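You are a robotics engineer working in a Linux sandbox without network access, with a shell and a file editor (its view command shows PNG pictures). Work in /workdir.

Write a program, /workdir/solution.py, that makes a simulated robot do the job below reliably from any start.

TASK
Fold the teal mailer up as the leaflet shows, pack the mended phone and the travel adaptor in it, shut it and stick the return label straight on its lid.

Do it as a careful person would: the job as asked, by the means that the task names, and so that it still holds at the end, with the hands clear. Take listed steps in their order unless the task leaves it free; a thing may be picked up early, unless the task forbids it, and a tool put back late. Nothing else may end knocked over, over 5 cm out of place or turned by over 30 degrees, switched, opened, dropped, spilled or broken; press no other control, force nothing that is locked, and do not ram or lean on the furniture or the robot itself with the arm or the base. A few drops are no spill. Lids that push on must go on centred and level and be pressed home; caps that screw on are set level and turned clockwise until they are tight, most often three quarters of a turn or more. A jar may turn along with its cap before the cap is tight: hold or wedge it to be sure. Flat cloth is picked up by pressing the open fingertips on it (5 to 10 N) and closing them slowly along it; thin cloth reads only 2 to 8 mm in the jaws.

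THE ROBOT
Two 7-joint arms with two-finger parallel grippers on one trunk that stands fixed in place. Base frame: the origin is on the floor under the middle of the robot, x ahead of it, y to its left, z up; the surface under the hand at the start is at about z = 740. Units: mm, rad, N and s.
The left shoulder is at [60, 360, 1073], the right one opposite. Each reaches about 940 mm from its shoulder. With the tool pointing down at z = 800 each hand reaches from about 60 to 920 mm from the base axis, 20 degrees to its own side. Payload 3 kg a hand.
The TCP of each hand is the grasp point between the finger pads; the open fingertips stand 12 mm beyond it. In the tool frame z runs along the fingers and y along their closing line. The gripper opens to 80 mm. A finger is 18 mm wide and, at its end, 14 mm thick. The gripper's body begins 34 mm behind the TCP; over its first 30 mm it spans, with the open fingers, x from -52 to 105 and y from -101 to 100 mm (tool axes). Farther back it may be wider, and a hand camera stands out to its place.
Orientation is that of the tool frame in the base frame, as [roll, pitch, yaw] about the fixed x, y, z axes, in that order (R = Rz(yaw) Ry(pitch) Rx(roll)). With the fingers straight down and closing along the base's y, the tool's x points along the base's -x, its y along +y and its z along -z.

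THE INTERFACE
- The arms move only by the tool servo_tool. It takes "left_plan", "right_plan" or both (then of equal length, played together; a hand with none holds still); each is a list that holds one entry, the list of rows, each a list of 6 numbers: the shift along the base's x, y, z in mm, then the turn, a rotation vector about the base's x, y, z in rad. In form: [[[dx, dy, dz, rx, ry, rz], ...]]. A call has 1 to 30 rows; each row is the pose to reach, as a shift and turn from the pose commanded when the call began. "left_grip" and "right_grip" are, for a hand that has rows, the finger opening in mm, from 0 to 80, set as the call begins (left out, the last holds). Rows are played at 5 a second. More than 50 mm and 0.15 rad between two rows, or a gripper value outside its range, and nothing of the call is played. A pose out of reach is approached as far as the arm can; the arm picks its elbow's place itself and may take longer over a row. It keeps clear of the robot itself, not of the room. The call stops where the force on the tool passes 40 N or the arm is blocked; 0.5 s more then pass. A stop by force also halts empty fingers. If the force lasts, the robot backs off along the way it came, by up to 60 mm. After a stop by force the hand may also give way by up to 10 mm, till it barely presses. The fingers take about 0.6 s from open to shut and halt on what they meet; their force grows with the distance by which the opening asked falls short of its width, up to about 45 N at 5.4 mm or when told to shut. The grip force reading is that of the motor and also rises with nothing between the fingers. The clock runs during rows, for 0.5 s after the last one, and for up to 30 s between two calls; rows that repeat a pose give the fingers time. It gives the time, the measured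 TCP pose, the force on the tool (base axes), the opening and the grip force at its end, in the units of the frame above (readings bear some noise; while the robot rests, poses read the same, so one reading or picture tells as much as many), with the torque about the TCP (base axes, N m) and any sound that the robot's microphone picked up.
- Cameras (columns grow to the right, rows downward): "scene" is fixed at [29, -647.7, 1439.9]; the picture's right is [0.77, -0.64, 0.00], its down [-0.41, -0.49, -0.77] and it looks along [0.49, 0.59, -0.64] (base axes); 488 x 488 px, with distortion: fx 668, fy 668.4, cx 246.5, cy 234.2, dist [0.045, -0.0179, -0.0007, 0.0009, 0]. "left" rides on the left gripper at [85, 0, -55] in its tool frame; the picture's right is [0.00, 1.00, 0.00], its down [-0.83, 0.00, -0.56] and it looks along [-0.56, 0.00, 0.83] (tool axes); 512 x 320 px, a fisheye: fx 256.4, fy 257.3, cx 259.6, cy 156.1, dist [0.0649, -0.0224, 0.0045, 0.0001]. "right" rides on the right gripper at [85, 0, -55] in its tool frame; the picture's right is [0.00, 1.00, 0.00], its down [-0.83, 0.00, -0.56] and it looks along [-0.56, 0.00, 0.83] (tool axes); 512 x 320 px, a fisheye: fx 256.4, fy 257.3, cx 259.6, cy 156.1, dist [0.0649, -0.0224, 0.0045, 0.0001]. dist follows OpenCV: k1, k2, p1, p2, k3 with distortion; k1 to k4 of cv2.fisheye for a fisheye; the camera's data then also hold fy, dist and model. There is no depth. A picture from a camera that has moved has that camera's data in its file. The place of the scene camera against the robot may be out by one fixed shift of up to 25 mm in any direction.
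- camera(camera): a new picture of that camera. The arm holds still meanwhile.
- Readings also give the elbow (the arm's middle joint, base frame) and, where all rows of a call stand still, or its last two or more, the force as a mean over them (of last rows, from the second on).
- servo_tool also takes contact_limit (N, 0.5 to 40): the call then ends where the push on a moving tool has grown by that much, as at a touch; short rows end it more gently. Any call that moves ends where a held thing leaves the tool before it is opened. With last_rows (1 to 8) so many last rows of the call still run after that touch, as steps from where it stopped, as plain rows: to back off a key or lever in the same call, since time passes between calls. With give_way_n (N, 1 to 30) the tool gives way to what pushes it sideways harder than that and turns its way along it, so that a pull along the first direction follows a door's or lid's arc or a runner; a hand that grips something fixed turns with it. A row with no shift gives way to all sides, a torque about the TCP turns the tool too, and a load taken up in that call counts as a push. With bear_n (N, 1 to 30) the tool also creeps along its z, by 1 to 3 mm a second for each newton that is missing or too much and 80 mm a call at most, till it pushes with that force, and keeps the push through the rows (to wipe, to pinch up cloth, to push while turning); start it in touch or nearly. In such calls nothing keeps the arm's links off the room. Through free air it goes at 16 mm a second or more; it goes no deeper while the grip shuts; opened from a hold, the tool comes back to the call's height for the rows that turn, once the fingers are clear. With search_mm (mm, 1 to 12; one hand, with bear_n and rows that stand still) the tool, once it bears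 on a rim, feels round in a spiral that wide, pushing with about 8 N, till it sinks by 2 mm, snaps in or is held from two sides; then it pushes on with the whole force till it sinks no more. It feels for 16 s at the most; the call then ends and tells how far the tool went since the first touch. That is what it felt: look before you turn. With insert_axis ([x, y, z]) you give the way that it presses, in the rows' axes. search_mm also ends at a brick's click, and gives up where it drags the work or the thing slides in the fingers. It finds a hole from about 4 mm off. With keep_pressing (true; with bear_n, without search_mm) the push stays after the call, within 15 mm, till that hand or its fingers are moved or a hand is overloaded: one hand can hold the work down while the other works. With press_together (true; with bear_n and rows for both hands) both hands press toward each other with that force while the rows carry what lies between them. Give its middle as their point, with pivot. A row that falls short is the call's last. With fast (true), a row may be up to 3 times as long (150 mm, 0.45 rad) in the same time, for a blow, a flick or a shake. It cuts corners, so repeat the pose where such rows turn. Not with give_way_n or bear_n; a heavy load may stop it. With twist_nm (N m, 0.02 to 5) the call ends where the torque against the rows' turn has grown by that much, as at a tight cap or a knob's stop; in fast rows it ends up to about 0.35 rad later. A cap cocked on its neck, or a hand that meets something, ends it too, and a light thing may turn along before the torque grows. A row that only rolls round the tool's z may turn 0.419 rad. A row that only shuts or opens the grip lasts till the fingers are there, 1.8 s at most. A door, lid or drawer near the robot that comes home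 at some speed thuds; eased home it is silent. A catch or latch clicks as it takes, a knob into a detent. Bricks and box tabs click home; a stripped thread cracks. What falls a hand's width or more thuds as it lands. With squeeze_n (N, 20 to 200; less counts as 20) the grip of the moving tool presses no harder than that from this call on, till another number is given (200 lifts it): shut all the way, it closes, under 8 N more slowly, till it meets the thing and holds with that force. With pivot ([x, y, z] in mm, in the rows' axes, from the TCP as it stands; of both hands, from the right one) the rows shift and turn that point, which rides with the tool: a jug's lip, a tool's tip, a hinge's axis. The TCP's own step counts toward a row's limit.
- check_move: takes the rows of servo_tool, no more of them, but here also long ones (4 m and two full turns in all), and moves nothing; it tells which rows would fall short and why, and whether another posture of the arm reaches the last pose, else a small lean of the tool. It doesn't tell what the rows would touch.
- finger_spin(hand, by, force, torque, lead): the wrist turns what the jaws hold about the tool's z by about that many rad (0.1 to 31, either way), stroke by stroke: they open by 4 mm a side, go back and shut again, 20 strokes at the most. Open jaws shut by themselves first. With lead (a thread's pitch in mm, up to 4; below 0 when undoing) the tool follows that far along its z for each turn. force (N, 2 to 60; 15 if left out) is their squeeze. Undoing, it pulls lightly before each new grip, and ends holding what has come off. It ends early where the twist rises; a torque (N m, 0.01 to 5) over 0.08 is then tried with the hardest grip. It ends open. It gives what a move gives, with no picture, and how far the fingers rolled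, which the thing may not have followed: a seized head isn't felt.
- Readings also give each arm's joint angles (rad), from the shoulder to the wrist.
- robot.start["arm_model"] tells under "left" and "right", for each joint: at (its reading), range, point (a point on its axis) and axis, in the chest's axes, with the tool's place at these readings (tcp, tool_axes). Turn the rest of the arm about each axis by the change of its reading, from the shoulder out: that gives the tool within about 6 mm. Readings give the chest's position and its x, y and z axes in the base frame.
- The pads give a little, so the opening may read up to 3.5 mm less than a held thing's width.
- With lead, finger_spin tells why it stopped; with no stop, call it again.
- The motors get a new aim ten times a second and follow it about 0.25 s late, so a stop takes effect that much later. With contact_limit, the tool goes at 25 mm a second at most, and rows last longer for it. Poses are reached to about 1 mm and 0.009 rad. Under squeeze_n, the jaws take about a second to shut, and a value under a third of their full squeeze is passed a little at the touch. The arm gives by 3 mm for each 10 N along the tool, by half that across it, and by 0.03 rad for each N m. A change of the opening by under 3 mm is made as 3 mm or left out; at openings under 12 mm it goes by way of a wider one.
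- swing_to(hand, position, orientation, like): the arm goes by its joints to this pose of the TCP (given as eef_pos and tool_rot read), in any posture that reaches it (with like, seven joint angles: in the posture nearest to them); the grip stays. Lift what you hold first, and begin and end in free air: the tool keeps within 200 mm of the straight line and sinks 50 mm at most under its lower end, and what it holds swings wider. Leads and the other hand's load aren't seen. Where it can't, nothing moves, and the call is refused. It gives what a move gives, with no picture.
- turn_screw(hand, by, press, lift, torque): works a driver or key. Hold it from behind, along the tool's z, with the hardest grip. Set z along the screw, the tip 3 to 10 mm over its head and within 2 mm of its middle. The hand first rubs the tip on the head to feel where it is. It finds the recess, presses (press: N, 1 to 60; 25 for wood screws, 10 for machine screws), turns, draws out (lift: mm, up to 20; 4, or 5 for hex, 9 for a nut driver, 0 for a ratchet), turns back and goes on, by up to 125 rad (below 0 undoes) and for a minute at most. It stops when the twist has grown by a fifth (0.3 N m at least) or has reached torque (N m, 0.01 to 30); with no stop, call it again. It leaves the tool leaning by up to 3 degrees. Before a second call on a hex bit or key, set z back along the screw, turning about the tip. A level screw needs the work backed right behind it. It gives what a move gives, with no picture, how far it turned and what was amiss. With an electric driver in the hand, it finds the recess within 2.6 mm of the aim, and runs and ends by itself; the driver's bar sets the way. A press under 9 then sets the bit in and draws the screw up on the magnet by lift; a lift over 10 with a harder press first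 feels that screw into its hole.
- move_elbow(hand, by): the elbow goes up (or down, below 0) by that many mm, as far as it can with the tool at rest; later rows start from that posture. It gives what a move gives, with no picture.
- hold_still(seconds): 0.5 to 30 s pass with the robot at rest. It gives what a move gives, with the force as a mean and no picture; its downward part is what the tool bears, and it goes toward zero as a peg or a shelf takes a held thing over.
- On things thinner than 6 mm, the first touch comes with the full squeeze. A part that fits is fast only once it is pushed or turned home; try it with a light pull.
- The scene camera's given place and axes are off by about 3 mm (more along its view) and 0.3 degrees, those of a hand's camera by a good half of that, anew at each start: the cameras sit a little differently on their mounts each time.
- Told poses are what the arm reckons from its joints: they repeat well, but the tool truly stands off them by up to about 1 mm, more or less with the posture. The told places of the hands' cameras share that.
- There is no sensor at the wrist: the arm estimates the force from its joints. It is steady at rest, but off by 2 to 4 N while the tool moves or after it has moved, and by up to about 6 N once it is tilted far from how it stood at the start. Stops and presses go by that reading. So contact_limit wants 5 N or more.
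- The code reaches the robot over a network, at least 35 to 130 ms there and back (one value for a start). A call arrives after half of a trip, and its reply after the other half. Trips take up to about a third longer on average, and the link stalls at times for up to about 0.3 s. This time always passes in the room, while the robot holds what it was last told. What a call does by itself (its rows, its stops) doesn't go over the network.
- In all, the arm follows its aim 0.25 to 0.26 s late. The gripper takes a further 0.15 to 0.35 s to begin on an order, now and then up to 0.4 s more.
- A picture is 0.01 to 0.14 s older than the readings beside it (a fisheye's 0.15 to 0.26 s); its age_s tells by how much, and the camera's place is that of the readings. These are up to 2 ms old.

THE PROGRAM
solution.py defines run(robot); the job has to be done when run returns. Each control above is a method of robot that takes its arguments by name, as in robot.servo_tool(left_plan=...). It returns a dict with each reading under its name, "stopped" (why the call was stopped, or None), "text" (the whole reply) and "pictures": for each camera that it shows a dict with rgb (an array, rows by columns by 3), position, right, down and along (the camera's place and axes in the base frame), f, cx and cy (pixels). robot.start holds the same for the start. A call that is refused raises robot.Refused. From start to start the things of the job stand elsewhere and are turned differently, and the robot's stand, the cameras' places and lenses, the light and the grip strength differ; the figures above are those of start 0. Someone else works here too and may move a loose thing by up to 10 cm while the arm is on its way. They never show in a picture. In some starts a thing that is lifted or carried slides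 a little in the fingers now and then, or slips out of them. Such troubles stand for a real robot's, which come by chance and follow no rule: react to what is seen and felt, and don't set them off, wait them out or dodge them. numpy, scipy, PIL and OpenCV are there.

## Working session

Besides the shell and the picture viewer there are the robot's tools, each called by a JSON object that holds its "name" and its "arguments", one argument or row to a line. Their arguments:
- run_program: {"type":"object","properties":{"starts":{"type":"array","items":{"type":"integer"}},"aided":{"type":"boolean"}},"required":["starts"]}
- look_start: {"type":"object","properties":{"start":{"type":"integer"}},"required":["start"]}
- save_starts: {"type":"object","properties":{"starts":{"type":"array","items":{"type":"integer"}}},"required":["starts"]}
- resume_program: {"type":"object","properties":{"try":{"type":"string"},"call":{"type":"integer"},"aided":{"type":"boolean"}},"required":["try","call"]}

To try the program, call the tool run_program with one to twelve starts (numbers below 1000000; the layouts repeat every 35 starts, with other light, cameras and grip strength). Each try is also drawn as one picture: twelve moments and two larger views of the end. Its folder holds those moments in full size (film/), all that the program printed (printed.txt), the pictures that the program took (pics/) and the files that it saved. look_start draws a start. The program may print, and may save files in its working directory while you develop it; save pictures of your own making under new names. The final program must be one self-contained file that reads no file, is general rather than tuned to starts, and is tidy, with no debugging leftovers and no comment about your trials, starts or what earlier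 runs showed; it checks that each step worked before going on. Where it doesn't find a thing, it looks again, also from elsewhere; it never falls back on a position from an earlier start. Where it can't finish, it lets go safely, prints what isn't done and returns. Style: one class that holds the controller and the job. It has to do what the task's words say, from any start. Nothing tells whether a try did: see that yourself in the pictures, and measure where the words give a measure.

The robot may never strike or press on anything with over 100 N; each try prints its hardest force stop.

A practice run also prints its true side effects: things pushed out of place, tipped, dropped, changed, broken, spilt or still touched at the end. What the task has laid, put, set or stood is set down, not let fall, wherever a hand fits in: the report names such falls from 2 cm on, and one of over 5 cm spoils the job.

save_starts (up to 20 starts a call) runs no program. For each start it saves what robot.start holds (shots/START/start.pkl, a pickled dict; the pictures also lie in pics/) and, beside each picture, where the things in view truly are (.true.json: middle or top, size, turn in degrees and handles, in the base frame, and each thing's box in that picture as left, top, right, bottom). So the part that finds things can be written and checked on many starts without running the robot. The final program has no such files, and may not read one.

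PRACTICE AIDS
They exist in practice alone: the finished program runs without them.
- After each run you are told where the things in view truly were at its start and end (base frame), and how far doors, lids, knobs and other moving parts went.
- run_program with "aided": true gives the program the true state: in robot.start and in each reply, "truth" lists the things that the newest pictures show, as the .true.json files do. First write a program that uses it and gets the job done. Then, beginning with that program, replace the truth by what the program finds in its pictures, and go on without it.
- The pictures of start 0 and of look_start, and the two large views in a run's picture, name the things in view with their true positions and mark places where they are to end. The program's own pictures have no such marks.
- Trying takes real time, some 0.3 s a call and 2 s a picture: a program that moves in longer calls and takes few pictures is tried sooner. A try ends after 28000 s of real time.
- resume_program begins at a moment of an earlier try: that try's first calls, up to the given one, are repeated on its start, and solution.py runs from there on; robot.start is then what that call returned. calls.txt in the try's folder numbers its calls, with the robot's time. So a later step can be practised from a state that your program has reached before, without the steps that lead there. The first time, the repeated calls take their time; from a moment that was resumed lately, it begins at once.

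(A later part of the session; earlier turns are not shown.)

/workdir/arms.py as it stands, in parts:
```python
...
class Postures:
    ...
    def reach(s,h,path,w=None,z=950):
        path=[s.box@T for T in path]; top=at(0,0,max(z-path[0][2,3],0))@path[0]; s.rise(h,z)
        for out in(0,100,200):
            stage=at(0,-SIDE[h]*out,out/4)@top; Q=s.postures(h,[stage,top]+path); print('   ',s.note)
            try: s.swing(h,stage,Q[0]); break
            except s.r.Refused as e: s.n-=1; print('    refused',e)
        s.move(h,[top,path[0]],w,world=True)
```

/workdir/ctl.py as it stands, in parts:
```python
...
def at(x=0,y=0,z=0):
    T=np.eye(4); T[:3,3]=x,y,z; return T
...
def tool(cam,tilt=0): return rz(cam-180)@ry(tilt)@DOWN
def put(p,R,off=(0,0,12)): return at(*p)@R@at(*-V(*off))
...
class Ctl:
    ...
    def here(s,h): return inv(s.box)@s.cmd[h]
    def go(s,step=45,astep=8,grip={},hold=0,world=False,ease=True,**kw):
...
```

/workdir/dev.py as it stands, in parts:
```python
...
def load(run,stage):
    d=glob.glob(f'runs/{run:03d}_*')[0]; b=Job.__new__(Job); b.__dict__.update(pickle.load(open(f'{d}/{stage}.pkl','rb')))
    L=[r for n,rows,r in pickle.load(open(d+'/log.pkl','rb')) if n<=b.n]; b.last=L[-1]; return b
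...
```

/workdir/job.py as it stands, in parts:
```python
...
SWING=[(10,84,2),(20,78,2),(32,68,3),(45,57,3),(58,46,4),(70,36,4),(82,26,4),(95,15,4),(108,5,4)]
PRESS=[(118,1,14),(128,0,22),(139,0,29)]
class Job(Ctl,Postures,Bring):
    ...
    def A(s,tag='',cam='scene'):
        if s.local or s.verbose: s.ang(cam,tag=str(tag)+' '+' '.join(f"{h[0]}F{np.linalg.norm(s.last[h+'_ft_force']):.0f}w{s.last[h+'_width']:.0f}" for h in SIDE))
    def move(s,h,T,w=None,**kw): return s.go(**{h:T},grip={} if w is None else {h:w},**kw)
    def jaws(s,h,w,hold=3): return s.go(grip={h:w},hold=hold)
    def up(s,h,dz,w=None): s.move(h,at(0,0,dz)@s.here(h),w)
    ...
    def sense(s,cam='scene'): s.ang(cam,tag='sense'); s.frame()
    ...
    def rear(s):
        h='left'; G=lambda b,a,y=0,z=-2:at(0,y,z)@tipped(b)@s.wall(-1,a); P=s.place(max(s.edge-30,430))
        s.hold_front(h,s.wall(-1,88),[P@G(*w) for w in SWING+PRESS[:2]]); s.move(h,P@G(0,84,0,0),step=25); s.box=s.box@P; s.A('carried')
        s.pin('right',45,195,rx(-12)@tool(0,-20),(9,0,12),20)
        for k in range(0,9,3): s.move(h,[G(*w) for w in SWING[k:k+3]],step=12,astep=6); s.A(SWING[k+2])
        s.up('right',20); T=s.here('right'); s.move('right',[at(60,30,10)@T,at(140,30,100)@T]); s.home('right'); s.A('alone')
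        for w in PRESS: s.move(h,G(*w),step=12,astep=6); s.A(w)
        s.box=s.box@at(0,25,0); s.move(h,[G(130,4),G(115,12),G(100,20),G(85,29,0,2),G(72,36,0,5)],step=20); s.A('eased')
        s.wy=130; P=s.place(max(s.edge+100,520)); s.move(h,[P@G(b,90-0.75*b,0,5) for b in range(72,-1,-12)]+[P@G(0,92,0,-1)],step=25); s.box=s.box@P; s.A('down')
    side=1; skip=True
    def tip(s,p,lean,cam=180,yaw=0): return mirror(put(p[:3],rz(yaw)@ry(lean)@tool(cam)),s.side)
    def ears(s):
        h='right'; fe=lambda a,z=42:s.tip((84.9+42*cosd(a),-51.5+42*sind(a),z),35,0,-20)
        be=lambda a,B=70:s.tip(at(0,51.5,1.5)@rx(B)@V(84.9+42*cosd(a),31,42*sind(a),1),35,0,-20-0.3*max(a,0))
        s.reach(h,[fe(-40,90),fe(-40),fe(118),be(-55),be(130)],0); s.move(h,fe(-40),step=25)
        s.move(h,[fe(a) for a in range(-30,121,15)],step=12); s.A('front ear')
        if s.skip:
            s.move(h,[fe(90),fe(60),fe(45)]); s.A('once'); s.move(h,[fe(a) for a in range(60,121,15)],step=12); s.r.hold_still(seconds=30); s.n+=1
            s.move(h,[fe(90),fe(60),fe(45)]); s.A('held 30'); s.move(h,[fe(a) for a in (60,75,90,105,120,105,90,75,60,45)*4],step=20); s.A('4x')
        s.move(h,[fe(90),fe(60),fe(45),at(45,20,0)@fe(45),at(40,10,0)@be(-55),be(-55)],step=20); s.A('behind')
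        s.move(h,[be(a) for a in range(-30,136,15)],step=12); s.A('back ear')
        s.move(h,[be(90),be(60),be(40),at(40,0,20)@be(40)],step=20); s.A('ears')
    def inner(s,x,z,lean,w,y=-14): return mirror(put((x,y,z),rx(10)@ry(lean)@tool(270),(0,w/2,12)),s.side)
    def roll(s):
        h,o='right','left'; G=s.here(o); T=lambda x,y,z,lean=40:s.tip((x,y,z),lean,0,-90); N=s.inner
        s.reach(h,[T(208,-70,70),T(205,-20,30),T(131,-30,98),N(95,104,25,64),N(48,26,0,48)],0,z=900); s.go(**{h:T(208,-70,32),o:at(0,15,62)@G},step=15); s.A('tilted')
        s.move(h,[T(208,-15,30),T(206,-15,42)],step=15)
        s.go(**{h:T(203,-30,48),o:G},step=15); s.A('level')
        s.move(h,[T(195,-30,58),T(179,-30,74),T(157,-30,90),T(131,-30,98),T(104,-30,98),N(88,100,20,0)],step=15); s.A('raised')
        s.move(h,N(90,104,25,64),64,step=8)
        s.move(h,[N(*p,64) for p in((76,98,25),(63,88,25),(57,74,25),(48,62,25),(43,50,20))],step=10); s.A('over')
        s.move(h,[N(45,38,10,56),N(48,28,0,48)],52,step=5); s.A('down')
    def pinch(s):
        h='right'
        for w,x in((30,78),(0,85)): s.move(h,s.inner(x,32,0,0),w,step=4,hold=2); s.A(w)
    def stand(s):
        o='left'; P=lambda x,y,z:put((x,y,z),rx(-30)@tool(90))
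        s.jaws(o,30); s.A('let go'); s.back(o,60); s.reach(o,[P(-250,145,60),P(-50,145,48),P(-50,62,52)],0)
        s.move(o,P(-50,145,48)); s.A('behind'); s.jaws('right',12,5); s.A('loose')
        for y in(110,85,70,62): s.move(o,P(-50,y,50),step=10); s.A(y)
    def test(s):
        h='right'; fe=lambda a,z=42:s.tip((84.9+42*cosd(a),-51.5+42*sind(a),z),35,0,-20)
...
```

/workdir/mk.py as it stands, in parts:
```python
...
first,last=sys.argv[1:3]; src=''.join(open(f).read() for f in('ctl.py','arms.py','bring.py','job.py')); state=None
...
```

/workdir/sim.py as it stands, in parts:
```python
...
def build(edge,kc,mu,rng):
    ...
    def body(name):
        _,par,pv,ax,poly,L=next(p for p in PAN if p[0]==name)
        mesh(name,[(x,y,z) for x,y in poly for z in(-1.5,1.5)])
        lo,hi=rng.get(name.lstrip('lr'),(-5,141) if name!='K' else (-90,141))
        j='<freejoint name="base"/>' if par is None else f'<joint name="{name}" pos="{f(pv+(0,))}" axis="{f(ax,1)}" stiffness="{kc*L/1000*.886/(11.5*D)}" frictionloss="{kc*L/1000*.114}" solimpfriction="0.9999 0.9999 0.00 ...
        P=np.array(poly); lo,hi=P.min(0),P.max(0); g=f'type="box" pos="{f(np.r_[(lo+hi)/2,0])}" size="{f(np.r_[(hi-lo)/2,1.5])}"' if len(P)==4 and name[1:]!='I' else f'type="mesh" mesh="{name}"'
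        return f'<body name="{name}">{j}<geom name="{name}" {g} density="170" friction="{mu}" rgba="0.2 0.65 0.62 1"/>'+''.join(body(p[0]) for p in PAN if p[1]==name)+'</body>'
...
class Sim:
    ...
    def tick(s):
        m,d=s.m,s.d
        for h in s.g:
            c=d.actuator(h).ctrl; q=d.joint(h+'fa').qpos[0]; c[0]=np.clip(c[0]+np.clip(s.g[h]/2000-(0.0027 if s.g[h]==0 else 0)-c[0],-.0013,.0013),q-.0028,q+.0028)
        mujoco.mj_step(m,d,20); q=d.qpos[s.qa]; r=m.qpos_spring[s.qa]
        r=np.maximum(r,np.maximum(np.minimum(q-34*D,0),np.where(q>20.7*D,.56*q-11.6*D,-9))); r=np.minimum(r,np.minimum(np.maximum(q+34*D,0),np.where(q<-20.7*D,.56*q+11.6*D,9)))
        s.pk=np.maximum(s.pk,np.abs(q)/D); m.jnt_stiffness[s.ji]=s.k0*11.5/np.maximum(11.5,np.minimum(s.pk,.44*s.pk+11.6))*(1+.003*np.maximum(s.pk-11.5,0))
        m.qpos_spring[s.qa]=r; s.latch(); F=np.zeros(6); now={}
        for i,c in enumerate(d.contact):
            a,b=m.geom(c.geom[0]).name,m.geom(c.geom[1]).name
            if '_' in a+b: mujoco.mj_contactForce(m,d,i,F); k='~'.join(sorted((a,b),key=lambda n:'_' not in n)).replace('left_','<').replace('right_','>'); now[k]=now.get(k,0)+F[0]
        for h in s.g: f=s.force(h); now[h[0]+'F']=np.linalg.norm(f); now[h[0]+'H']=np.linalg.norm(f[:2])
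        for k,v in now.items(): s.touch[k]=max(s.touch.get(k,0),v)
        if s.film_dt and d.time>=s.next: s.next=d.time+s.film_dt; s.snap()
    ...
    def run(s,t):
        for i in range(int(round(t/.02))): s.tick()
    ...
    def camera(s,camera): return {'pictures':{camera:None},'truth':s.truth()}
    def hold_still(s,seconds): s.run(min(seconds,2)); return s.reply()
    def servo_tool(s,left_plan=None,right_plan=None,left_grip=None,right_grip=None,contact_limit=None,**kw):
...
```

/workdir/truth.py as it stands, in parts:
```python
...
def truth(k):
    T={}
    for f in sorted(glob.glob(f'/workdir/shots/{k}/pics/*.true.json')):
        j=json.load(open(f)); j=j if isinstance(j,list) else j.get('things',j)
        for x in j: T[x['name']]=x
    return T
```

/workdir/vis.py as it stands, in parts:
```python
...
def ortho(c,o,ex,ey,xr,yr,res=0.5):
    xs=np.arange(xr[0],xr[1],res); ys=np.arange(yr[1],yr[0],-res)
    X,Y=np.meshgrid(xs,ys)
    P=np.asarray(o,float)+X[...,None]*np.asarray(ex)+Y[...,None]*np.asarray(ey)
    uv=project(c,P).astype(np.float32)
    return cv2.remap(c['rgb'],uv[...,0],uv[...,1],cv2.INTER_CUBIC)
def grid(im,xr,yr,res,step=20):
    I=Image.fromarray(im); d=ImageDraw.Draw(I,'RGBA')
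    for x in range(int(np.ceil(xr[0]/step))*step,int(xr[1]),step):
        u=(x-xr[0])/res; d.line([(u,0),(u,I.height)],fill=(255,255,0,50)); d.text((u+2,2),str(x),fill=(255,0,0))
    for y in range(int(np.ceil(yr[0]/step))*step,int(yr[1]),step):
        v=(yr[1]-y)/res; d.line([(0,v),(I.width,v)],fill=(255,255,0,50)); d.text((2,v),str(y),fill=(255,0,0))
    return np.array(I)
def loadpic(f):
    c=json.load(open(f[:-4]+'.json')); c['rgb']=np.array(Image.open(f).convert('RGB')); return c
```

```bash
cd /workdir && cp job_keep.py job.py && python3 - <<'E'
s=open('job.py').read()
a=s.index("        if s.skip:"); b=s.index("        s.move(h,[fe(90),fe(60),fe(45),at(45,20,0)")
s=s[:a]+s[b:]
s=s.replace("    side=1; skip=True\n","    side=1\n    def wait(s,t): s.n+=1; s.last=s.r.hold_still(seconds=t)\n")
s=s.replace("        s.box=s.box@at(0,25,0); s.move(h,[G(130,4)","        s.wait(9); s.box=s.box@at(0,25,0); s.move(h,[G(130,4)")
s=s.replace("for k in range(0,9,3): s.move(h,[G(*w) for w in SWING[k:k+3]],step=12,astep=6); s.A(SWING[k+2])","s.move(h,[G(*w) for w in SWING],step=12,astep=6); s.A('swung')")
s=s.replace("for w in PRESS: s.move(h,G(*w),step=12,astep=6); s.A(w)","s.move(h,[G(*w) for w in PRESS],step=12,astep=6); s.A('pressed')")
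s=s.replace("B=70:","B=78:").replace("[fe(a) for a in range(-30,121,15)],step=12)","[fe(a) for a in range(-30,121,15)],step=12,hold=10)").replace("[be(a) for a in range(-30,136,15)],step=12)","[be(a) for a in range(-30,136,15)],step=12,hold=10)")
s=s.replace("at(40,10,0)@be(-55),be(-55)]","at(40,22,0)@be(-55),at(0,12,0)@be(-55)]")
a=s.index("    def inner(s"); 
s=s[:a]+'''    def roll(s):
        h,o='right','left'; G=s.here(o); T=lambda x,y,z,lean=40:s.tip((x,y,z),lean,0,-90); N=lambda x,z:T(x,0,z,0)
        s.reach(h,[T(208,-70,70),T(205,-20,30),T(131,-30,98),N(72,64),N(85,22)],0,z=900); s.go(**{h:T(208,-70,32),o:at(0,15,62)@G},step=15)
        s.move(h,[T(208,-15,30),T(206,-15,42)],step=15)
        s.go(**{h:T(203,-30,48),o:G},step=15); s.A('level')
        s.move(h,[T(195,-30,58),T(179,-30,74),T(157,-30,90),T(131,-30,98),T(104,-30,98),T(92,-10,98,10)],step=15); s.A('raised')
        s.move(h,[N(78,92),N(73,76)],step=8); s.A('over'); s.move(h,N(73,66),step=4); s.A(66); s.move(h,N(73,62),step=2,hold=20); s.A('flat')
        s.move(h,N(73,64),42,step=2,hold=3); s.A('open'); s.move(h,N(74,27),step=6); s.A('down')
    def pinch(s):
        h='right'; N=lambda x,z:s.tip((x,0,z),0,270)
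        for w,x in((24,81),(9,85)): s.move(h,N(x,27),w,step=2,hold=4); s.A(w); s.fine()
    def fine(s): print('      ',[s.th['teal mailer right '+n]['now'] for n in('outer wall','wall top','inner wall')],s.last['right_width'],s.last['right_grasp_force'],s.last['right_eef_pos'][2]-752)
    def test(s):
        h='right'; N=lambda x,z:s.tip((x,0,z),0,270)
        for z in(21,17,13): s.move(h,N(85,z),step=2); s.A(z); s.fine()
        s.jaws(h,30); s.A('open'); s.fine(); s.up(h,60); s.A('up','right')
STAGES=['setup','front','rear','ears','roll','pinch','test']
'''
open('job.py','w').write(s)
s=open('sim.py').read()
s=s.replace("        s.pk=np.maximum(s.pk,np.abs(q)/D);","        r=r+np.where(q>20*D,np.maximum(.63*q-10*D-r,0),0)*.02/3\n        s.pk=np.maximum(s.pk,np.abs(q)/D);").replace("s.run(min(seconds,2))","s.run(min(seconds,10))")
s=s.replace("(-5,141) if name!='K' else (-90,141)","(-5,170) if name[1:] in('fe','be') else (-5,139) if name!='K' else (-90,141)")
open('sim.py','w').write(s)
s=open('off.py').read()
open('off.py','w').write(s)
E
sed -i "s/s.last\['right_grasp_force'\]/s.last.get('right_grasp_force')/" job.py; python3 off.py 1 6 2>&1 | cut -c1-230 | tail -27; python3 mk.py rear test 42
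```

```text
[60] behind lF3w2 rF2w-0 B=74 F=89 rfe=80 | base [-0.8  1.8  3.8] yaw -89.2 tilt 2 | >fina~rfe:5 >palm~rW:2 | l:j4 0.52 r:j6 0.47 gap 117PP
[62] back ear lF4w2 rF3w-0 B=76 F=89 rbe=136 rfe=80 | base [-2.6  2.9  3.5] yaw -88.5 tilt 2 | <palm~L:1 >fina~rbe:6 >fina~rfe:3 >palm~rW:1 lF:8 rF:8 rH:8 | l:j4 0.52 r:j7 0.44 gap 31PP
[64] ears lF3w2 rF0w-0 B=74 F=89 rbe=77 rfe=66 | base [-1.3  1.5  3.5] yaw -89.5 tilt 2 | >fina~rbe:4 >fina~rfe:2 | l:j4 0.52 r:j7 0.53 gap 58PP
== roll
    right margin 0.40 out 46 [-0.97, -0.69, 2.03, 2.53, 1.64, -0.04, -0.4]
[71] level lF13w3 rF5w-0 B=75 F=87 lO=3 rbe=77 rfe=67 rI=5 rO=16 rT=7 | base [ 0.8  5.7 11.8] yaw -88.1 tilt 5 | <finb~F:15 >fina~rI:5 lF:13 | l:j4 0.50 r:j6 0.41 gap 147LP
[73] raised lF6w2 rF4w-0 B=75 F=87 rbe=89 rfe=89 rI=6 rO=90 rT=10 | base [-1.4  3.   6.2] yaw -89.2 tilt 3 | <finb~F:22 >fina~rI:7 lF:14 | l:j4 0.52 r:j6 0.54 gap 33LP
[75] over lF6w3 rF13w-0 B=75 F=88 rbe=95 rfe=89 rI=12 rO=90 rT=55 | base [-5.   5.2  3.6] yaw -87.3 tilt 2 | <finb~F:7 >fina~rI:13 lF:10 lH:9 rF:15 rH:12 | l:j4 0.52 r:j3 0.72 gap 21LP
[77] 66 lF6w3 rF15w-0 B=75 F=89 rbe=95 rfe=89 rI=26 rO=89 rT=65 | base [-4.9  5.4  3.5] yaw -87.4 tilt 1 | <finb~F:6 >fina~rI:14 >finb~rI:3 rF:17 | l:j4 0.52 r:j3 0.70 gap 21LP
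[79] flat lF6w3 rF22w-0 B=75 F=90 rbe=96 rfe=89 rI=24 rO=88 rT=69 | base [-5.3  5.5  3.5] yaw -87.4 tilt 1 | <finb~F:7 >fina~rI:12 >finb~rI:12 >finb~rT:1 rF:25 rH:9 | l:j4 0.52 r:j3 0.70 gap 22LP
[81] open lF5w2 rF8w42 B=76 F=90 rbe=95 rfe=89 rI=29 rO=86 rT=70 | base [-5.2  4.6  3.5] yaw -87.6 tilt 1 | <finb~F:7 >fina~rI:12 >finb~rI:11 >finb~rT:5 rF:21 | l:j4 0.52 r:j3 0.70 gap 22LP
[83] down lF3w2 rF9w42 B=77 F=90 rbe=89 rfe=89 rI=86 rO=88 rT=61 | base [-4.2  4.   3.5] yaw -88.0 tilt 1 | <finb~F:4 >fina~rI:13 >pada~rI:10 rF:15 | l:j4 0.52 r:j3 0.64 gap 18PP
== pinch
[85] 24 lF7w2 rF8w24 B=77 F=88 rbe=89 rfe=89 rI=102 rO=89 rT=58 | base [-0.1  2.8  3.5] yaw -89.3 tilt 2 | >finb~rO:1 >pada~rI:12 >padb~rO:12 rF:11 rH:9 | l:j4 0.52 r:j3 0.64 gap 20PP
       [np.float64(88.75627461135419), np.float64(57.688541875276925), np.float64(102.38955901437177)] 24.5 None 28.19938128923809
[87] 9 lF5w2 rF5w11 B=79 F=88 rbe=90 rfe=89 rI=119 rO=90 rT=57 | base [-0.6  2.5  3.8] yaw -89.4 tilt 3 | >pada~rI:28 >padb~rO:27 rF:8 | l:j4 0.52 r:j3 0.64 gap 27PP
       [np.float64(89.76372851163691), np.float64(56.64860727875389), np.float64(119.44979920894808)] 10.9 None 27.798000240457327
== test
[89] 21 lF5w2 rF15w10 B=80 F=89 rbe=90 rfe=89 rI=119 rO=90 rT=59 | base [-0.8  2.8  3.2] yaw -89.6 tilt 1 | >pada~rI:18 >padb~rO:14 rF:18 | l:j4 0.52 r:j3 0.63 gap 29PP
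       [np.float64(89.83829746377101), np.float64(58.64138000026619), np.float64(118.70593880264222)] 10.3 None 25.351566108092356
[91] 17 lF6w2 rF20w10 B=80 F=90 rbe=90 rfe=89 rI=116 rO=90 rT=62 | base [-0.9  3.   3.2] yaw -89.7 tilt 1 | <finb~F:1 >pada~rI:13 >padb~rO:9 >palm~rT:23 rF:22 | l:j4 0.52 r:j3 0.63 gap 30PP
       [np.float64(89.84984591270101), np.float64(61.862539060153885), np.float64(116.47570853092822)] 10.1 None 22.8913849754789
[93] 13 lF5w2 rF31w10 B=81 F=90 rbe=90 rfe=89 rI=113 rO=90 rT=66 | base [-1.   2.9  3.3] yaw -89.6 tilt 1 | >pada~rI:12 >padb~rO:9 >palm~rT:32 rF:34 rH:9 | l:j4 0.52 r:j3 0.62 gap 31PP
       [np.float64(89.69742370097335), np.float64(66.32704811476702), np.float64(112.64865291545534)] 10.0 None 22.374181403253147
[95] open lF5w2 rF31w30 B=82 F=90 rbe=89 rfe=89 rI=96 rO=89 rT=70 | base [-1.2  2.7  3.2] yaw -89.5 tilt 1 | >pada~rI:7 >palm~rT:36 rF:32 | l:j4 0.52 r:j3 0.62 gap 31PP
       [np.float64(88.89393795498542), np.float64(70.15993228310231), np.float64(96.47181348749022)] 30.2 None 22.03836070747684
[97] up lF3w2 rF1w30 B=82 F=88 rbe=84 rfe=87 rI=70 rO=66 rT=41 | base [-0.6  0.5  3.8] yaw -90.3 tilt 3 | >fina~rI:2 >finb~rI:4 >pada~rI:6 >padb~rO:3 >padb~rT:2 >palm~rT:27 rF:26 | l:j4 0.52 r:j3 0.64 gap 29PP
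resume 042_start33 call 38
```

{"name": "resume_program", "arguments": {
  "try": "042_start33",
  "call": 38,
  "aided": true
}}

```text
start 33: the program ran to its end; ended at 159 s after 58 calls; force stops 1, the hardest at 48 N; side effects: ret box front is still touched; ret box right roll is still touched; ret box right inner is still touched; picture: runs/054_start33/film.png
truly, at the start (base frame, mm): teal mailer middle [545.0, 33.0, 741.0], turned -99.0 degrees; mended phone middle [655.0, 378.0, 748.0], turned 86.0 degrees; teal mailer inside top [549.0, 32.0, 743.0], turned -99.0 degrees; travel adaptor middle [496.0, 517.0, 751.0], turned 148.0 degrees; return label middle [546.0, -275.0, 815.0], turned -81.0 degrees; label feeder middle [596.0, -267.0, 777.0], turned -81.0 degrees; teal mailer right lid wing middle [692.0, -92.0, 741.0], turned to 0.0 degrees (shut 90.0, open 0.0); teal mailer right back ear middle [609.0, -86.0, 741.0], turned to 0.0 degrees (shut 90.0, open 0.0); teal mailer right wall top middle [521.0, -120.0, 741.0], turned to -0.0 degrees (shut 90.0, open 0.0); teal mailer right outer wall middle [526.0, -86.0, 741.0], turned to -0.0 degrees (shut 90.0, open 0.0); teal mailer right inner wall middle [516.0, -154.0, 741.0], turned to -0.0 degrees (shut 90.0, open 0.0); teal mailer lid middle [707.0, 7.0, 741.0], turned to -0.0 degrees (shut 90.0, open 0.0); teal mailer left inner wall middle [574.0, 219.0, 741.0], turned to -0.0 degrees (shut 90.0, open 0.0); teal mailer back wall middle [627.0, 20.0, 741.0], turned to -0.0 degrees (shut 90.0, open 0.0); teal mailer left wall top middle [569.0, 186.0, 741.0], turned to -0.0 degrees (shut 90.0, open 0.0); teal mailer tuck flap middle [784.0, -5.0, 741.0], turned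 to -0.0 degrees (shut 90.0, open 0.0)
truly, at the end (base frame, mm): teal mailer middle [524.0, 130.0, 742.0], turned -89.0 degrees; mended phone middle [655.0, 378.0, 748.0], turned 86.0 degrees; teal mailer inside top [528.0, 130.0, 743.0], turned -89.0 degrees; travel adaptor middle [496.0, 517.0, 751.0], turned 148.0 degrees; teal mailer right inner wall middle [525.0, 74.0, 804.0], turned to 16.8 degrees (shut 90.0, open 0.0); teal mailer right wall top middle [526.0, 40.0, 805.0], turned to 81.9 degrees (shut 90.0, open 0.0); teal mailer left front ear middle [471.0, 236.0, 772.0], turned to 1.1 degrees (shut 90.0, open 0.0); teal mailer right outer wall middle [526.0, 39.0, 773.0], turned to 85.6 degrees (shut 90.0, open 0.0); teal mailer right front ear middle [497.0, 44.0, 771.0], turned to 89.2 degrees (shut 90.0, open 0.0); teal mailer right back ear middle [571.0, 45.0, 779.0], turned to 88.4 degrees (shut 90.0, open 0.0); teal mailer front wall middle [473.0, 129.0, 773.0], turned to 90.6 degrees (shut 90.0, open 0.0); teal mailer left outer wall middle [522.0, 250.0, 742.0], turned to 0.5 degrees (shut 90.0, open 0.0); teal mailer right lid wing middle [612.0, 43.0, 850.0], turned to 60.7 degrees (shut 90.0, open 0.0); teal mailer back wall middle [590.0, 131.0, 769.0], turned to 61.8 degrees (shut 90.0, open 0.0); teal mailer left wall top middle [521.0, 284.0, 742.0], turned to 0.0 degrees (shut 90.0, open 0.0); teal mailer left back ear middle [587.0, 238.0, 768.0], turned to 0.3 degrees (shut 90.0, open 0.0)
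truly, parts that move: teal mailer right lid wing turns from 90 (shut) to 0 (open) degrees: 0 at the start, 0 to 61 on the way, 60.7 at the end; teal mailer right back ear turns from 90 (shut) to 0 (open) degrees: 0 at the start, 0 to 135.7 on the way, 88.4 at the end; teal mailer right wall top turns from 90 (shut) to 0 (open) degrees: -0 at the start, -0.1 to 82.8 on the way, 81.9 at the end; teal mailer right outer wall turns from 90 (shut) to 0 (open) degrees: -0 at the start, -0 to 90.4 on the way, 85.6 at the end; teal mailer right inner wall turns from 90 (shut) to 0 (open) degrees: -0 at the start, -0.1 to 16.9 on the way, 16.8 at the end; teal mailer lid turns from 90 (shut) to 0 (open) degrees: -0 at the start, -0 to 2.4 on the way, 0.2 at the end; teal mailer left inner wall turns from 90 (shut) to 0 (open) degrees: -0 at the start, -0 to -0 on the way, -0 at the end; teal mailer back wall turns from 90 (shut) to 0 (open) degrees: -0 at the start, -0.2 to 136.9 on the way, 61.8 at the end
42] round lF2w66 rF1w30 F=63 | base [3. 1. 2.] yaw -90.0 tilt 0
[44] held lF6w3 rF0w30 F=88 | base [ 3. -1.  2.] yaw -90.0 tilt 0
[46] carried lF7w3 rF1w30 F=84 | base [2. 0. 2.] yaw -90.0 tilt 0
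    right margin 0.40 out 323 [-0.17, 0.75, 0.85, 1.63, -0.16, 0.97, -0.92]
[51] pinned lF2w3 rF20w0 F=84 | base [2. 0. 2.] yaw -90.0 tilt 0
[53] swung lF6w3 rF15w0 B=106 F=9 | base [ 2. 71. 51.] yaw -90.0 tilt 106
    right margin 0.40 out 330 [-0.61, -0.07, 0.8, 2.38, 0.07, 0.81, 0.14]
[59] alone lF6w3 rF2w0 B=105 F=9 | base [ 3. 71. 51.] yaw -90.0 tilt 106
[61] pressed lF6w3 rF1w0 B=137 F=2 lO=-2 L=2 | base [  3. 117.  38.] yaw -90.0 tilt 139
[64] eased lF2w3 rF1w0 B=80 F=28 | base [ 3. 27. 53.] yaw -90.0 tilt 80
[66] down lF8w3 rF0w0 B=68 F=91 | base [3. 1. 2.] yaw -90.0 tilt 0
== ears 66 106
    right margin 0.35 out 295 [-0.81, 0.65, 1.35, 2.48, -1.28, 0.18, 0.36]
[71] front ear lF10w3 rF6w0 B=68 F=91 rfe=145 | base [2. 1. 2.] yaw -90.0 tilt 0
[73] behind lF8w3 rF2w0 B=77 F=91 rW=2 | base [3. 1. 2.] yaw -90.0 tilt 0
[75] back ear lF6w3 rF3w0 B=62 F=92 rbe=136 rfe=80 rW=61 | base [2. 1. 2.] yaw -90.0 tilt 0
[77] ears lF8w3 rF1w0 F=91 rbe=75 rfe=80 rW=61 | base [3. 1. 2.] yaw -90.0 tilt 0
== roll 77 129
    right margin 0.40 out 46 [-0.97, -0.69, 2.02, 2.53, 1.64, -0.04, -0.4]
[84] level lF8w3 rF3w0 B=61 F=89 rfe=80 rI=6 rO=25 rT=8 | base [1. 6. 3.] yaw -88.0 tilt 1
[86] raised lF11w3 rF3w0 F=91 rbe=90 rfe=90 rI=9 rW=61 rO=90 rT=12 | base [1. 3. 2.] yaw -89.0 tilt 0
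[88] over lF8w3 rF5w0 B=61 F=91 rbe=88 rfe=89 rI=12 rW=61 rO=87 rT=65 | base [1. 4. 1.] yaw -89.0 tilt 0
[90] 66 lF8w3 rF8w0 B=61 F=91 rbe=87 rfe=89 rI=13 rW=61 rO=86 rT=82 | base [1. 4. 1.] yaw -89.0 tilt 0
[92] flat lF8w3 rF16w0 B=62 F=91 rbe=88 rfe=89 rI=14 rW=61 rO=86 rT=83 | base [1. 4. 1.] yaw -89.0 tilt 0
[94] open lF8w3 rF5w42 B=62 F=91 rbe=90 rfe=89 rI=17 rW=61 rO=86 rT=82 | base [1. 3. 1.] yaw -89.0 tilt 0
   # 95 ['stopped in row 5 (right hand): the force on the tool passed its limit at 48 N (the readings are from after the stop); the commanded pose is now the measured one']
HALT stopped in row 5 (right hand): the force on the tool passed its limit at 48 N (the readings are from after the stop); the commanded pose is now the measured one olution.py", line 239, in roll
[95]  l p [-63.3 -48.4  48.5] e [-1.3  1.5  2. ] F [-1.4  0.7 -1.1] w 2.9 r p [71.6  1.1 77.3] e [0. 0. 0.] F [-0.7 -0.8  5.6] w 42.4
[96]  B=62 F=91 rbe=88 rfe=89 rI=17 rW=61 rO=86 rT=82 | base [0. 4. 2.] yaw -89.0 tilt 0
```

```bash
cd /workdir && cat vis.py truth.py; python3 - <<'E'
from truth import truth
import glob,json
for k in (33,7):
    t=truth(k)
    for n,v in (t.items() if isinstance(t,dict) else [(x['name'],x) for x in t]):
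        if 'right' in n or n.endswith(('mailer','wall','lid','flap')): print(n,{a:b for a,b in v.items() if a not in('name','box')})
    break
E
ls runs/035_start33 runs/035_start33/pics | head -20
```

```text
import numpy as np, cv2, pickle, json
from PIL import Image, ImageDraw
def project(c,P):
    P=np.asarray(P,float); d=P-np.asarray(c['position'])
    x=d@np.asarray(c['right']); y=d@np.asarray(c['down']); z=d@np.asarray(c['along'])
    k=c['dist']
    if c['model']=='fisheye':
        r=np.hypot(x,y)+1e-9; t=np.arctan2(r,z); t2=t*t
        td=t*(1+t2*(k[0]+t2*(k[1]+t2*(k[2]+t2*k[3]))))
        u,v=x/r*td,y/r*td
    else:
        a,b=x/z,y/z; r2=a*a+b*b; g=1+r2*(k[0]+r2*(k[1]+r2*k[4]))
        u=a*g+2*k[2]*a*b+k[3]*(r2+2*a*a); v=b*g+k[2]*(r2+2*b*b)+2*k[3]*a*b
    return np.stack([c['cx']+c['f']*u,c['cy']+c['fy']*v],-1)
def ortho(c,o,ex,ey,xr,yr,res=0.5):
    xs=np.arange(xr[0],xr[1],res); ys=np.arange(yr[1],yr[0],-res)
    X,Y=np.meshgrid(xs,ys)
    P=np.asarray(o,float)+X[...,None]*np.asarray(ex)+Y[...,None]*np.asarray(ey)
    uv=project(c,P).astype(np.float32)
    return cv2.remap(c['rgb'],uv[...,0],uv[...,1],cv2.INTER_CUBIC)
def grid(im,xr,yr,res,step=20):
    I=Image.fromarray(im); d=ImageDraw.Draw(I,'RGBA')
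    for x in range(int(np.ceil(xr[0]/step))*step,int(xr[1]),step):
        u=(x-xr[0])/res; d.line([(u,0),(u,I.height)],fill=(255,255,0,50)); d.text((u+2,2),str(x),fill=(255,0,0))
    for y in range(int(np.ceil(yr[0]/step))*step,int(yr[1]),step):
        v=(yr[1]-y)/res; d.line([(0,v),(I.width,v)],fill=(255,255,0,50)); d.text((2,v),str(y),fill=(255,0,0))
    return np.array(I)
def loadpic(f):
    c=json.load(open(f[:-4]+'.json')); c['rgb']=np.array(Image.open(f).convert('RGB')); return c
import json,glob
def truth(k):
    T={}
    for f in sorted(glob.glob(f'/workdir/shots/{k}/pics/*.true.json')):
        j=json.load(open(f)); j=j if isinstance(j,list) else j.get('things',j)
        for x in j: T[x['name']]=x
    return T
teal mailer {'centre': [545.0, 33.0, 741.0], 'size': [176.0, 103.0, 3.0], 'yaw': -99.0, 'tilt': 0, 'foot_top_z': [740.0, 743.0]}
teal mailer right lid wing {'centre': [692.0, -92.0, 741.0], 'handles': [[698.0, -116.0, 741.0]], 'moves': 'turns', 'axis': [-0.99, 0.16, 0.0], 'pivot': [694.0, -69.0, 741.0], 'now': 0.0, 'shut_open': [90.0, 0.0]}
teal mailer right back ear {'centre': [609.0, -86.0, 741.0], 'handles': [[602.0, -102.0, 741.0]], 'moves': 'turns', 'axis': [-0.99, 0.16, 0.0], 'pivot': [614.0, -64.0, 741.0], 'now': 0.0, 'shut_open': [90.0, 0.0]}
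teal mailer right wall top {'centre': [521.0, -120.0, 741.0], 'moves': 'turns', 'axis': [-0.99, 0.16, 0.0], 'pivot': [521.0, -117.0, 741.0], 'now': -0.0, 'shut_open': [90.0, 0.0]}
teal mailer right outer wall {'centre': [526.0, -86.0, 741.0], 'moves': 'turns', 'axis': [-0.99, 0.16, 0.0], 'pivot': [531.0, -54.0, 741.0], 'now': -0.0, 'shut_open': [90.0, 0.0]}
teal mailer right inner wall {'centre': [516.0, -154.0, 741.0], 'handles': [[512.0, -177.0, 741.0]], 'moves': 'turns', 'axis': [-0.99, 0.16, 0.0], 'pivot': [520.0, -123.0, 741.0], 'now': -0.0, 'shut_open': [90.0, 0.0]}
teal mailer lid {'centre': [707.0, 7.0, 741.0], 'moves': 'turns', 'axis': [-0.16, -0.99, 0.0], 'pivot': [658.0, 15.0, 741.0], 'now': -0.0, 'shut_open': [90.0, 0.0]}
teal mailer left inner wall {'centre': [574.0, 219.0, 741.0], 'handles': [[578.0, 242.0, 741.0]], 'moves': 'turns', 'axis': [0.99, -0.16, 0.0], 'pivot': [570.0, 189.0, 741.0], 'now': -0.0, 'shut_open': [90.0, 0.0]}
teal mailer back wall {'centre': [627.0, 20.0, 741.0], 'moves': 'turns', 'axis': [-0.16, -0.99, 0.0], 'pivot': [596.0, 25.0, 741.0], 'now': -0.0, 'shut_open': [90.0, 0.0]}
teal mailer tuck flap {'centre': [784.0, -5.0, 741.0], 'handles': [[804.0, -8.0, 741.0]], 'moves': 'turns', 'axis': [-0.16, -0.99, 0.0], 'pivot': [756.0, -1.0, 741.0], 'now': -0.0, 'shut_open': [90.0, 0.0]}
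runs/035_start33:
calls.txt
film
film.png
pics
printed.txt
solution.py
survey.pkl

runs/035_start33/pics:
000_left.json
000_left.png
000_right.json
000_right.png
000_scene.json
000_scene.png
002_left.json
002_left.png
003_right.json
003_right.png
```

```bash
cd /workdir && ls runs | tr '\n' ' '; python3 - <<'E'
import glob,json,numpy as np
L=[]
for f in glob.glob('runs/0[0-3]*/pics/*_[lr]*.json'):
    c=json.load(open(f)); L.append((round(c['position'][2]),f,np.round(c['position']).tolist(),np.round(c['along'],2).tolist()))
for l in sorted(L)[:25]: print(l)
E
```

```text
003_start0 004_start15 005_start13 006_start13 007_start13 008_start13 009_start13 010_start13 011_start22 012_start22 013_start22 014_start13 015_start22 016_start22 017_start22 018_start22 019_start22 020_start22 021_start7 022_start7 023_start7 024_start7 025_start7 026_start7 027_start7 028_start7 029_start22 030_start22 031_start22 032_start22 033_start22 034_start22 035_start33 036_start33 037_start33 038_start33 039_start33 040_start33 041_start33 042_start33 043_start33 044_start33 045_start33 046_start33 047_start33 048_start33 049_start33 050_start33 051_start33 052_start33 053_start33 054_start33 (704, 'runs/028_start7/pics/028_right.json', [237.0, 101.0, 704.0], [0.82, 0.11, -0.56])
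(710, 'runs/028_start7/pics/025_right.json', [223.0, 101.0, 710.0], [0.81, 0.12, -0.57])
(724, 'runs/028_start7/pics/023_right.json', [208.0, 102.0, 724.0], [0.81, 0.12, -0.57])
(740, 'runs/028_start7/pics/021_right.json', [196.0, 102.0, 740.0], [0.81, 0.11, -0.57])
(756, 'runs/028_start7/pics/030_right.json', [188.0, 102.0, 756.0], [0.81, 0.12, -0.57])
(760, 'runs/028_start7/pics/018_right.json', [188.0, 102.0, 760.0], [0.81, 0.12, -0.57])
(780, 'runs/015_start22/pics/009_right.json', [372.0, -175.0, 780.0], [0.54, 0.69, -0.48])
(794, 'runs/016_start22/pics/023_right.json', [393.0, -167.0, 794.0], [0.56, 0.7, -0.45])
(804, 'runs/015_start22/pics/016_right.json', [376.0, -174.0, 804.0], [0.55, 0.69, -0.47])
(808, 'runs/038_start33/pics/015_right.json', [376.0, -88.0, 808.0], [0.56, -0.09, -0.83])
(809, 'runs/015_start22/pics/019_right.json', [374.0, -175.0, 809.0], [0.55, 0.69, -0.47])
(809, 'runs/031_start22/pics/009_right.json', [430.0, -157.0, 809.0], [-0.07, 0.56, -0.83])
(810, 'runs/004_start15/pics/034_left.json', [499.0, 143.0, 810.0], [0.57, -0.02, -0.82])
(810, 'runs/005_start13/pics/028_left.json', [386.0, 204.0, 810.0], [0.42, 0.38, -0.83])
(810, 'runs/007_start13/pics/025_left.json', [386.0, 204.0, 810.0], [0.42, 0.38, -0.83])
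(810, 'runs/010_start13/pics/011_right.json', [360.0, 53.0, 810.0], [0.41, 0.37, -0.83])
(810, 'runs/010_start13/pics/044_right.json', [509.0, 72.0, 810.0], [-0.35, 0.44, -0.83])
(810, 'runs/021_start7/pics/006_left.json', [493.0, 138.0, 810.0], [0.57, -0.0, -0.82])
(811, 'runs/005_start13/pics/021_right.json', [601.0, 4.0, 811.0], [0.42, 0.37, -0.83])
(811, 'runs/010_start13/pics/027_right.json', [505.0, 68.0, 811.0], [-0.34, 0.45, -0.83])
(811, 'runs/015_start22/pics/011_right.json', [378.0, -174.0, 811.0], [0.54, 0.69, -0.48])
(813, 'runs/005_start13/pics/023_right.json', [601.0, 4.0, 813.0], [0.42, 0.37, -0.83])
(813, 'runs/029_start22/pics/088_right.json', [335.0, -88.0, 813.0], [0.55, 0.12, -0.83])
(813, 'runs/031_start22/pics/011_right.json', [438.0, -155.0, 813.0], [-0.17, 0.54, -0.83])
(814, 'runs/007_start13/pics/011_right.json', [720.0, 3.0, 814.0], [-0.37, 0.42, -0.83])
```

```bash
cd /workdir && ls runs/042_start33/*.pkl && cp job.py job_keep.py && cp runs/042_start33/front.pkl runs/042_start33/test.pkl && python3 - <<'E'
s=open('job.py').read()
a=s.index("    def test(s)"); b=s.index("STAGES=")
s=s[:a]+'''    def test(s):
        h='right'; P=[]; s.sense()
        for x,y in((108,85),(82,0),(185,0),(108,-85),(100,160),(40,240)):
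            s.move(h,put((x+35,y,32),tool(180,34),(0,0,0)),80); s.wait(0.5); P.append(s.r.camera(camera=h)['pictures'][h])
        pickle.dump((P,s.box),open('close.pkl','wb'))
'''+s[b:]
s=s.replace("put((x+35,y,32),tool(180,34),(0,0,0))","put((x,y+35,40),tool(270,34),(0,0,0))")
open('job.py','w').write(s)
E
python3 mk.py test test 42; cp job_keep.py job.py
```

```text
runs/042_start33/flap.pkl
runs/042_start33/front.pkl
runs/042_start33/log.pkl
runs/042_start33/rear.pkl
runs/042_start33/setup.pkl
runs/042_start33/tent.pkl
runs/042_start33/turn_lid_near.pkl
resume 042_start33 call 11
```

{"name": "resume_program", "arguments": {
  "try": "042_start33",
  "call": 11,
  "aided": true
}}

```text
start 33: the program ran to its end; ended at 31 s after 15 calls; force stops 0; side effects: none; picture: runs/055_start33/film.png
truly, at the start (base frame, mm): teal mailer middle [545.0, 33.0, 741.0], turned -99.0 degrees; mended phone middle [655.0, 378.0, 748.0], turned 86.0 degrees; teal mailer inside top [549.0, 32.0, 743.0], turned -99.0 degrees; travel adaptor middle [496.0, 517.0, 751.0], turned 148.0 degrees; return label middle [546.0, -275.0, 815.0], turned -81.0 degrees; label feeder middle [596.0, -267.0, 777.0], turned -81.0 degrees; teal mailer right lid wing middle [692.0, -92.0, 741.0], turned to 0.0 degrees (shut 90.0, open 0.0); teal mailer right back ear middle [609.0, -86.0, 741.0], turned to 0.0 degrees (shut 90.0, open 0.0); teal mailer right wall top middle [521.0, -120.0, 741.0], turned to -0.0 degrees (shut 90.0, open 0.0); teal mailer right outer wall middle [526.0, -86.0, 741.0], turned to -0.0 degrees (shut 90.0, open 0.0); teal mailer right inner wall middle [516.0, -154.0, 741.0], turned to -0.0 degrees (shut 90.0, open 0.0); teal mailer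 lid middle [707.0, 7.0, 741.0], turned to -0.0 degrees (shut 90.0, open 0.0); teal mailer left inner wall middle [574.0, 219.0, 741.0], turned to -0.0 degrees (shut 90.0, open 0.0); teal mailer back wall middle [627.0, 20.0, 741.0], turned to -0.0 degrees (shut 90.0, open 0.0); teal mailer left wall top middle [569.0, 186.0, 741.0], turned to -0.0 degrees (shut 90.0, open 0.0); teal mailer tuck flap middle [784.0, -5.0, 741.0], turned to -0.0 degrees (shut 90.0, open 0.0)
truly, at the end (base frame, mm): teal mailer middle [478.0, 68.0, 742.0], turned -89.0 degrees; mended phone middle [655.0, 378.0, 748.0], turned 86.0 degrees; teal mailer inside top [482.0, 68.0, 743.0], turned -89.0 degrees; travel adaptor middle [496.0, 517.0, 751.0], turned 148.0 degrees; return label middle [546.0, -275.0, 815.0], turned -81.0 degrees; teal mailer right lid wing middle [644.0, -31.0, 742.0], turned to 0.1 degrees (shut 90.0, open 0.0); teal mailer lid middle [643.0, 69.0, 742.0], turned to 0.0 degrees (shut 90.0, open 0.0); teal mailer right back ear middle [561.0, -39.0, 742.0], turned to 0.1 degrees (shut 90.0, open 0.0); teal mailer tuck flap middle [720.0, 70.0, 742.0], turned to 0.0 degrees (shut 90.0, open 0.0); teal mailer left back ear middle [559.0, 176.0, 742.0], turned to 0.2 degrees (shut 90.0, open 0.0); teal mailer back wall middle [561.0, 69.0, 742.0], turned to -0.0 degrees (shut 90.0, open 0.0); teal mailer left wall top middle [477.0, 223.0, 742.0], turned to 0.0 degrees (shut 90.0, open 0.0); teal mailer left outer wall middle [477.0, 188.0, 742.0], turned to 0.1 degrees (shut 90.0, open 0.0); teal mailer left inner wall middle [476.0, 257.0, 742.0], turned to -0.0 degrees (shut 90.0, open 0.0); teal mailer left lid wing middle [642.0, 170.0, 742.0], turned to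 0.0 degrees (shut 90.0, open 0.0); teal mailer right outer wall middle [479.0, -52.0, 742.0], turned to -0.0 degrees (shut 90.0, open 0.0)
truly, parts that move: teal mailer right lid wing turns from 90 (shut) to 0 (open) degrees: 0 at the start, 0 to 0.1 on the way, 0.1 at the end; teal mailer right back ear turns from 90 (shut) to 0 (open) degrees: 0 at the start, 0 to 0.1 on the way, 0.1 at the end; teal mailer right wall top turns from 90 (shut) to 0 (open) degrees: -0 at the start, -0 to -0 on the way, 0 at the end; teal mailer right outer wall turns from 90 (shut) to 0 (open) degrees: -0 at the start, -0 to 0.1 on the way, -0 at the end; teal mailer right inner wall turns from 90 (shut) to 0 (open) degrees: -0 at the start, -0 to -0 on the way, 0 at the end; teal mailer lid turns from 90 (shut) to 0 (open) degrees: -0 at the start, -0 to -0 on the way, 0 at the end; teal mailer left inner wall turns from 90 (shut) to 0 (open) degrees: -0 at the start, -0 to -0 on the way, -0 at the end; teal mailer back wall turns from 90 (shut) to 0 (open) degrees: -0 at the start, -0 to -0 on the way, -0 at the end
== test 11 16
[12] sense | base [0. 2. 2.] yaw -89.0 tilt 0
   # 21 ['right hand out of reach, approached as far as the arm can: row 7 (row 7: the arm is stretched; short by 8.0 mm and 0.0 rad)']
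HALT None olution.py", line 247, in test
[21]  l p [-148.8   67.3  132.2] e [-0.  -0.1 -0.3] F [ 0.8 -0.3  0.2] w 0.0 r p [100.1 182.4  40.6] e [0. 0. 0.] F [-1.9 -2.  -1. ] w 79.6
[22]  | base [0. 0. 2.] yaw -89.0 tilt 0
```

```bash
cd /workdir && ls runs/055_start33/pics | grep png; cat > t5.py <<'E'
from vis import *; import glob
fs=sorted(glob.glob('runs/055_start33/pics/*_right.png'))[-4:]
a=np.radians(-89.3); ex=[np.cos(a),np.sin(a),0]; ey=[-np.sin(a),np.cos(a),0]; o=[477.7,68.2,743]
W=[((65,145),(40,125)),((60,110),(-42,43)),((140,230),(-42,43))]; L=[]
for f,(xr,yr) in zip(fs,W):
    im=ortho(loadpic(f),o,ex,ey,xr,yr,1/6); im=np.clip(im.astype(float)*1.5,0,255).astype(np.uint8); L.append(grid(im,xr,yr,1/6,10)[:508])
Image.fromarray(np.hstack(L)).save('v/m1.png'); print(fs)
E
python3 t5.py
```

```text
015_scene.png
018_right.png
022_right.png
025_right.png
029_right.png
031_scene.png
['runs/055_start33/pics/018_right.png', 'runs/055_start33/pics/022_right.png', 'runs/055_start33/pics/025_right.png', 'runs/055_start33/pics/029_right.png']
```

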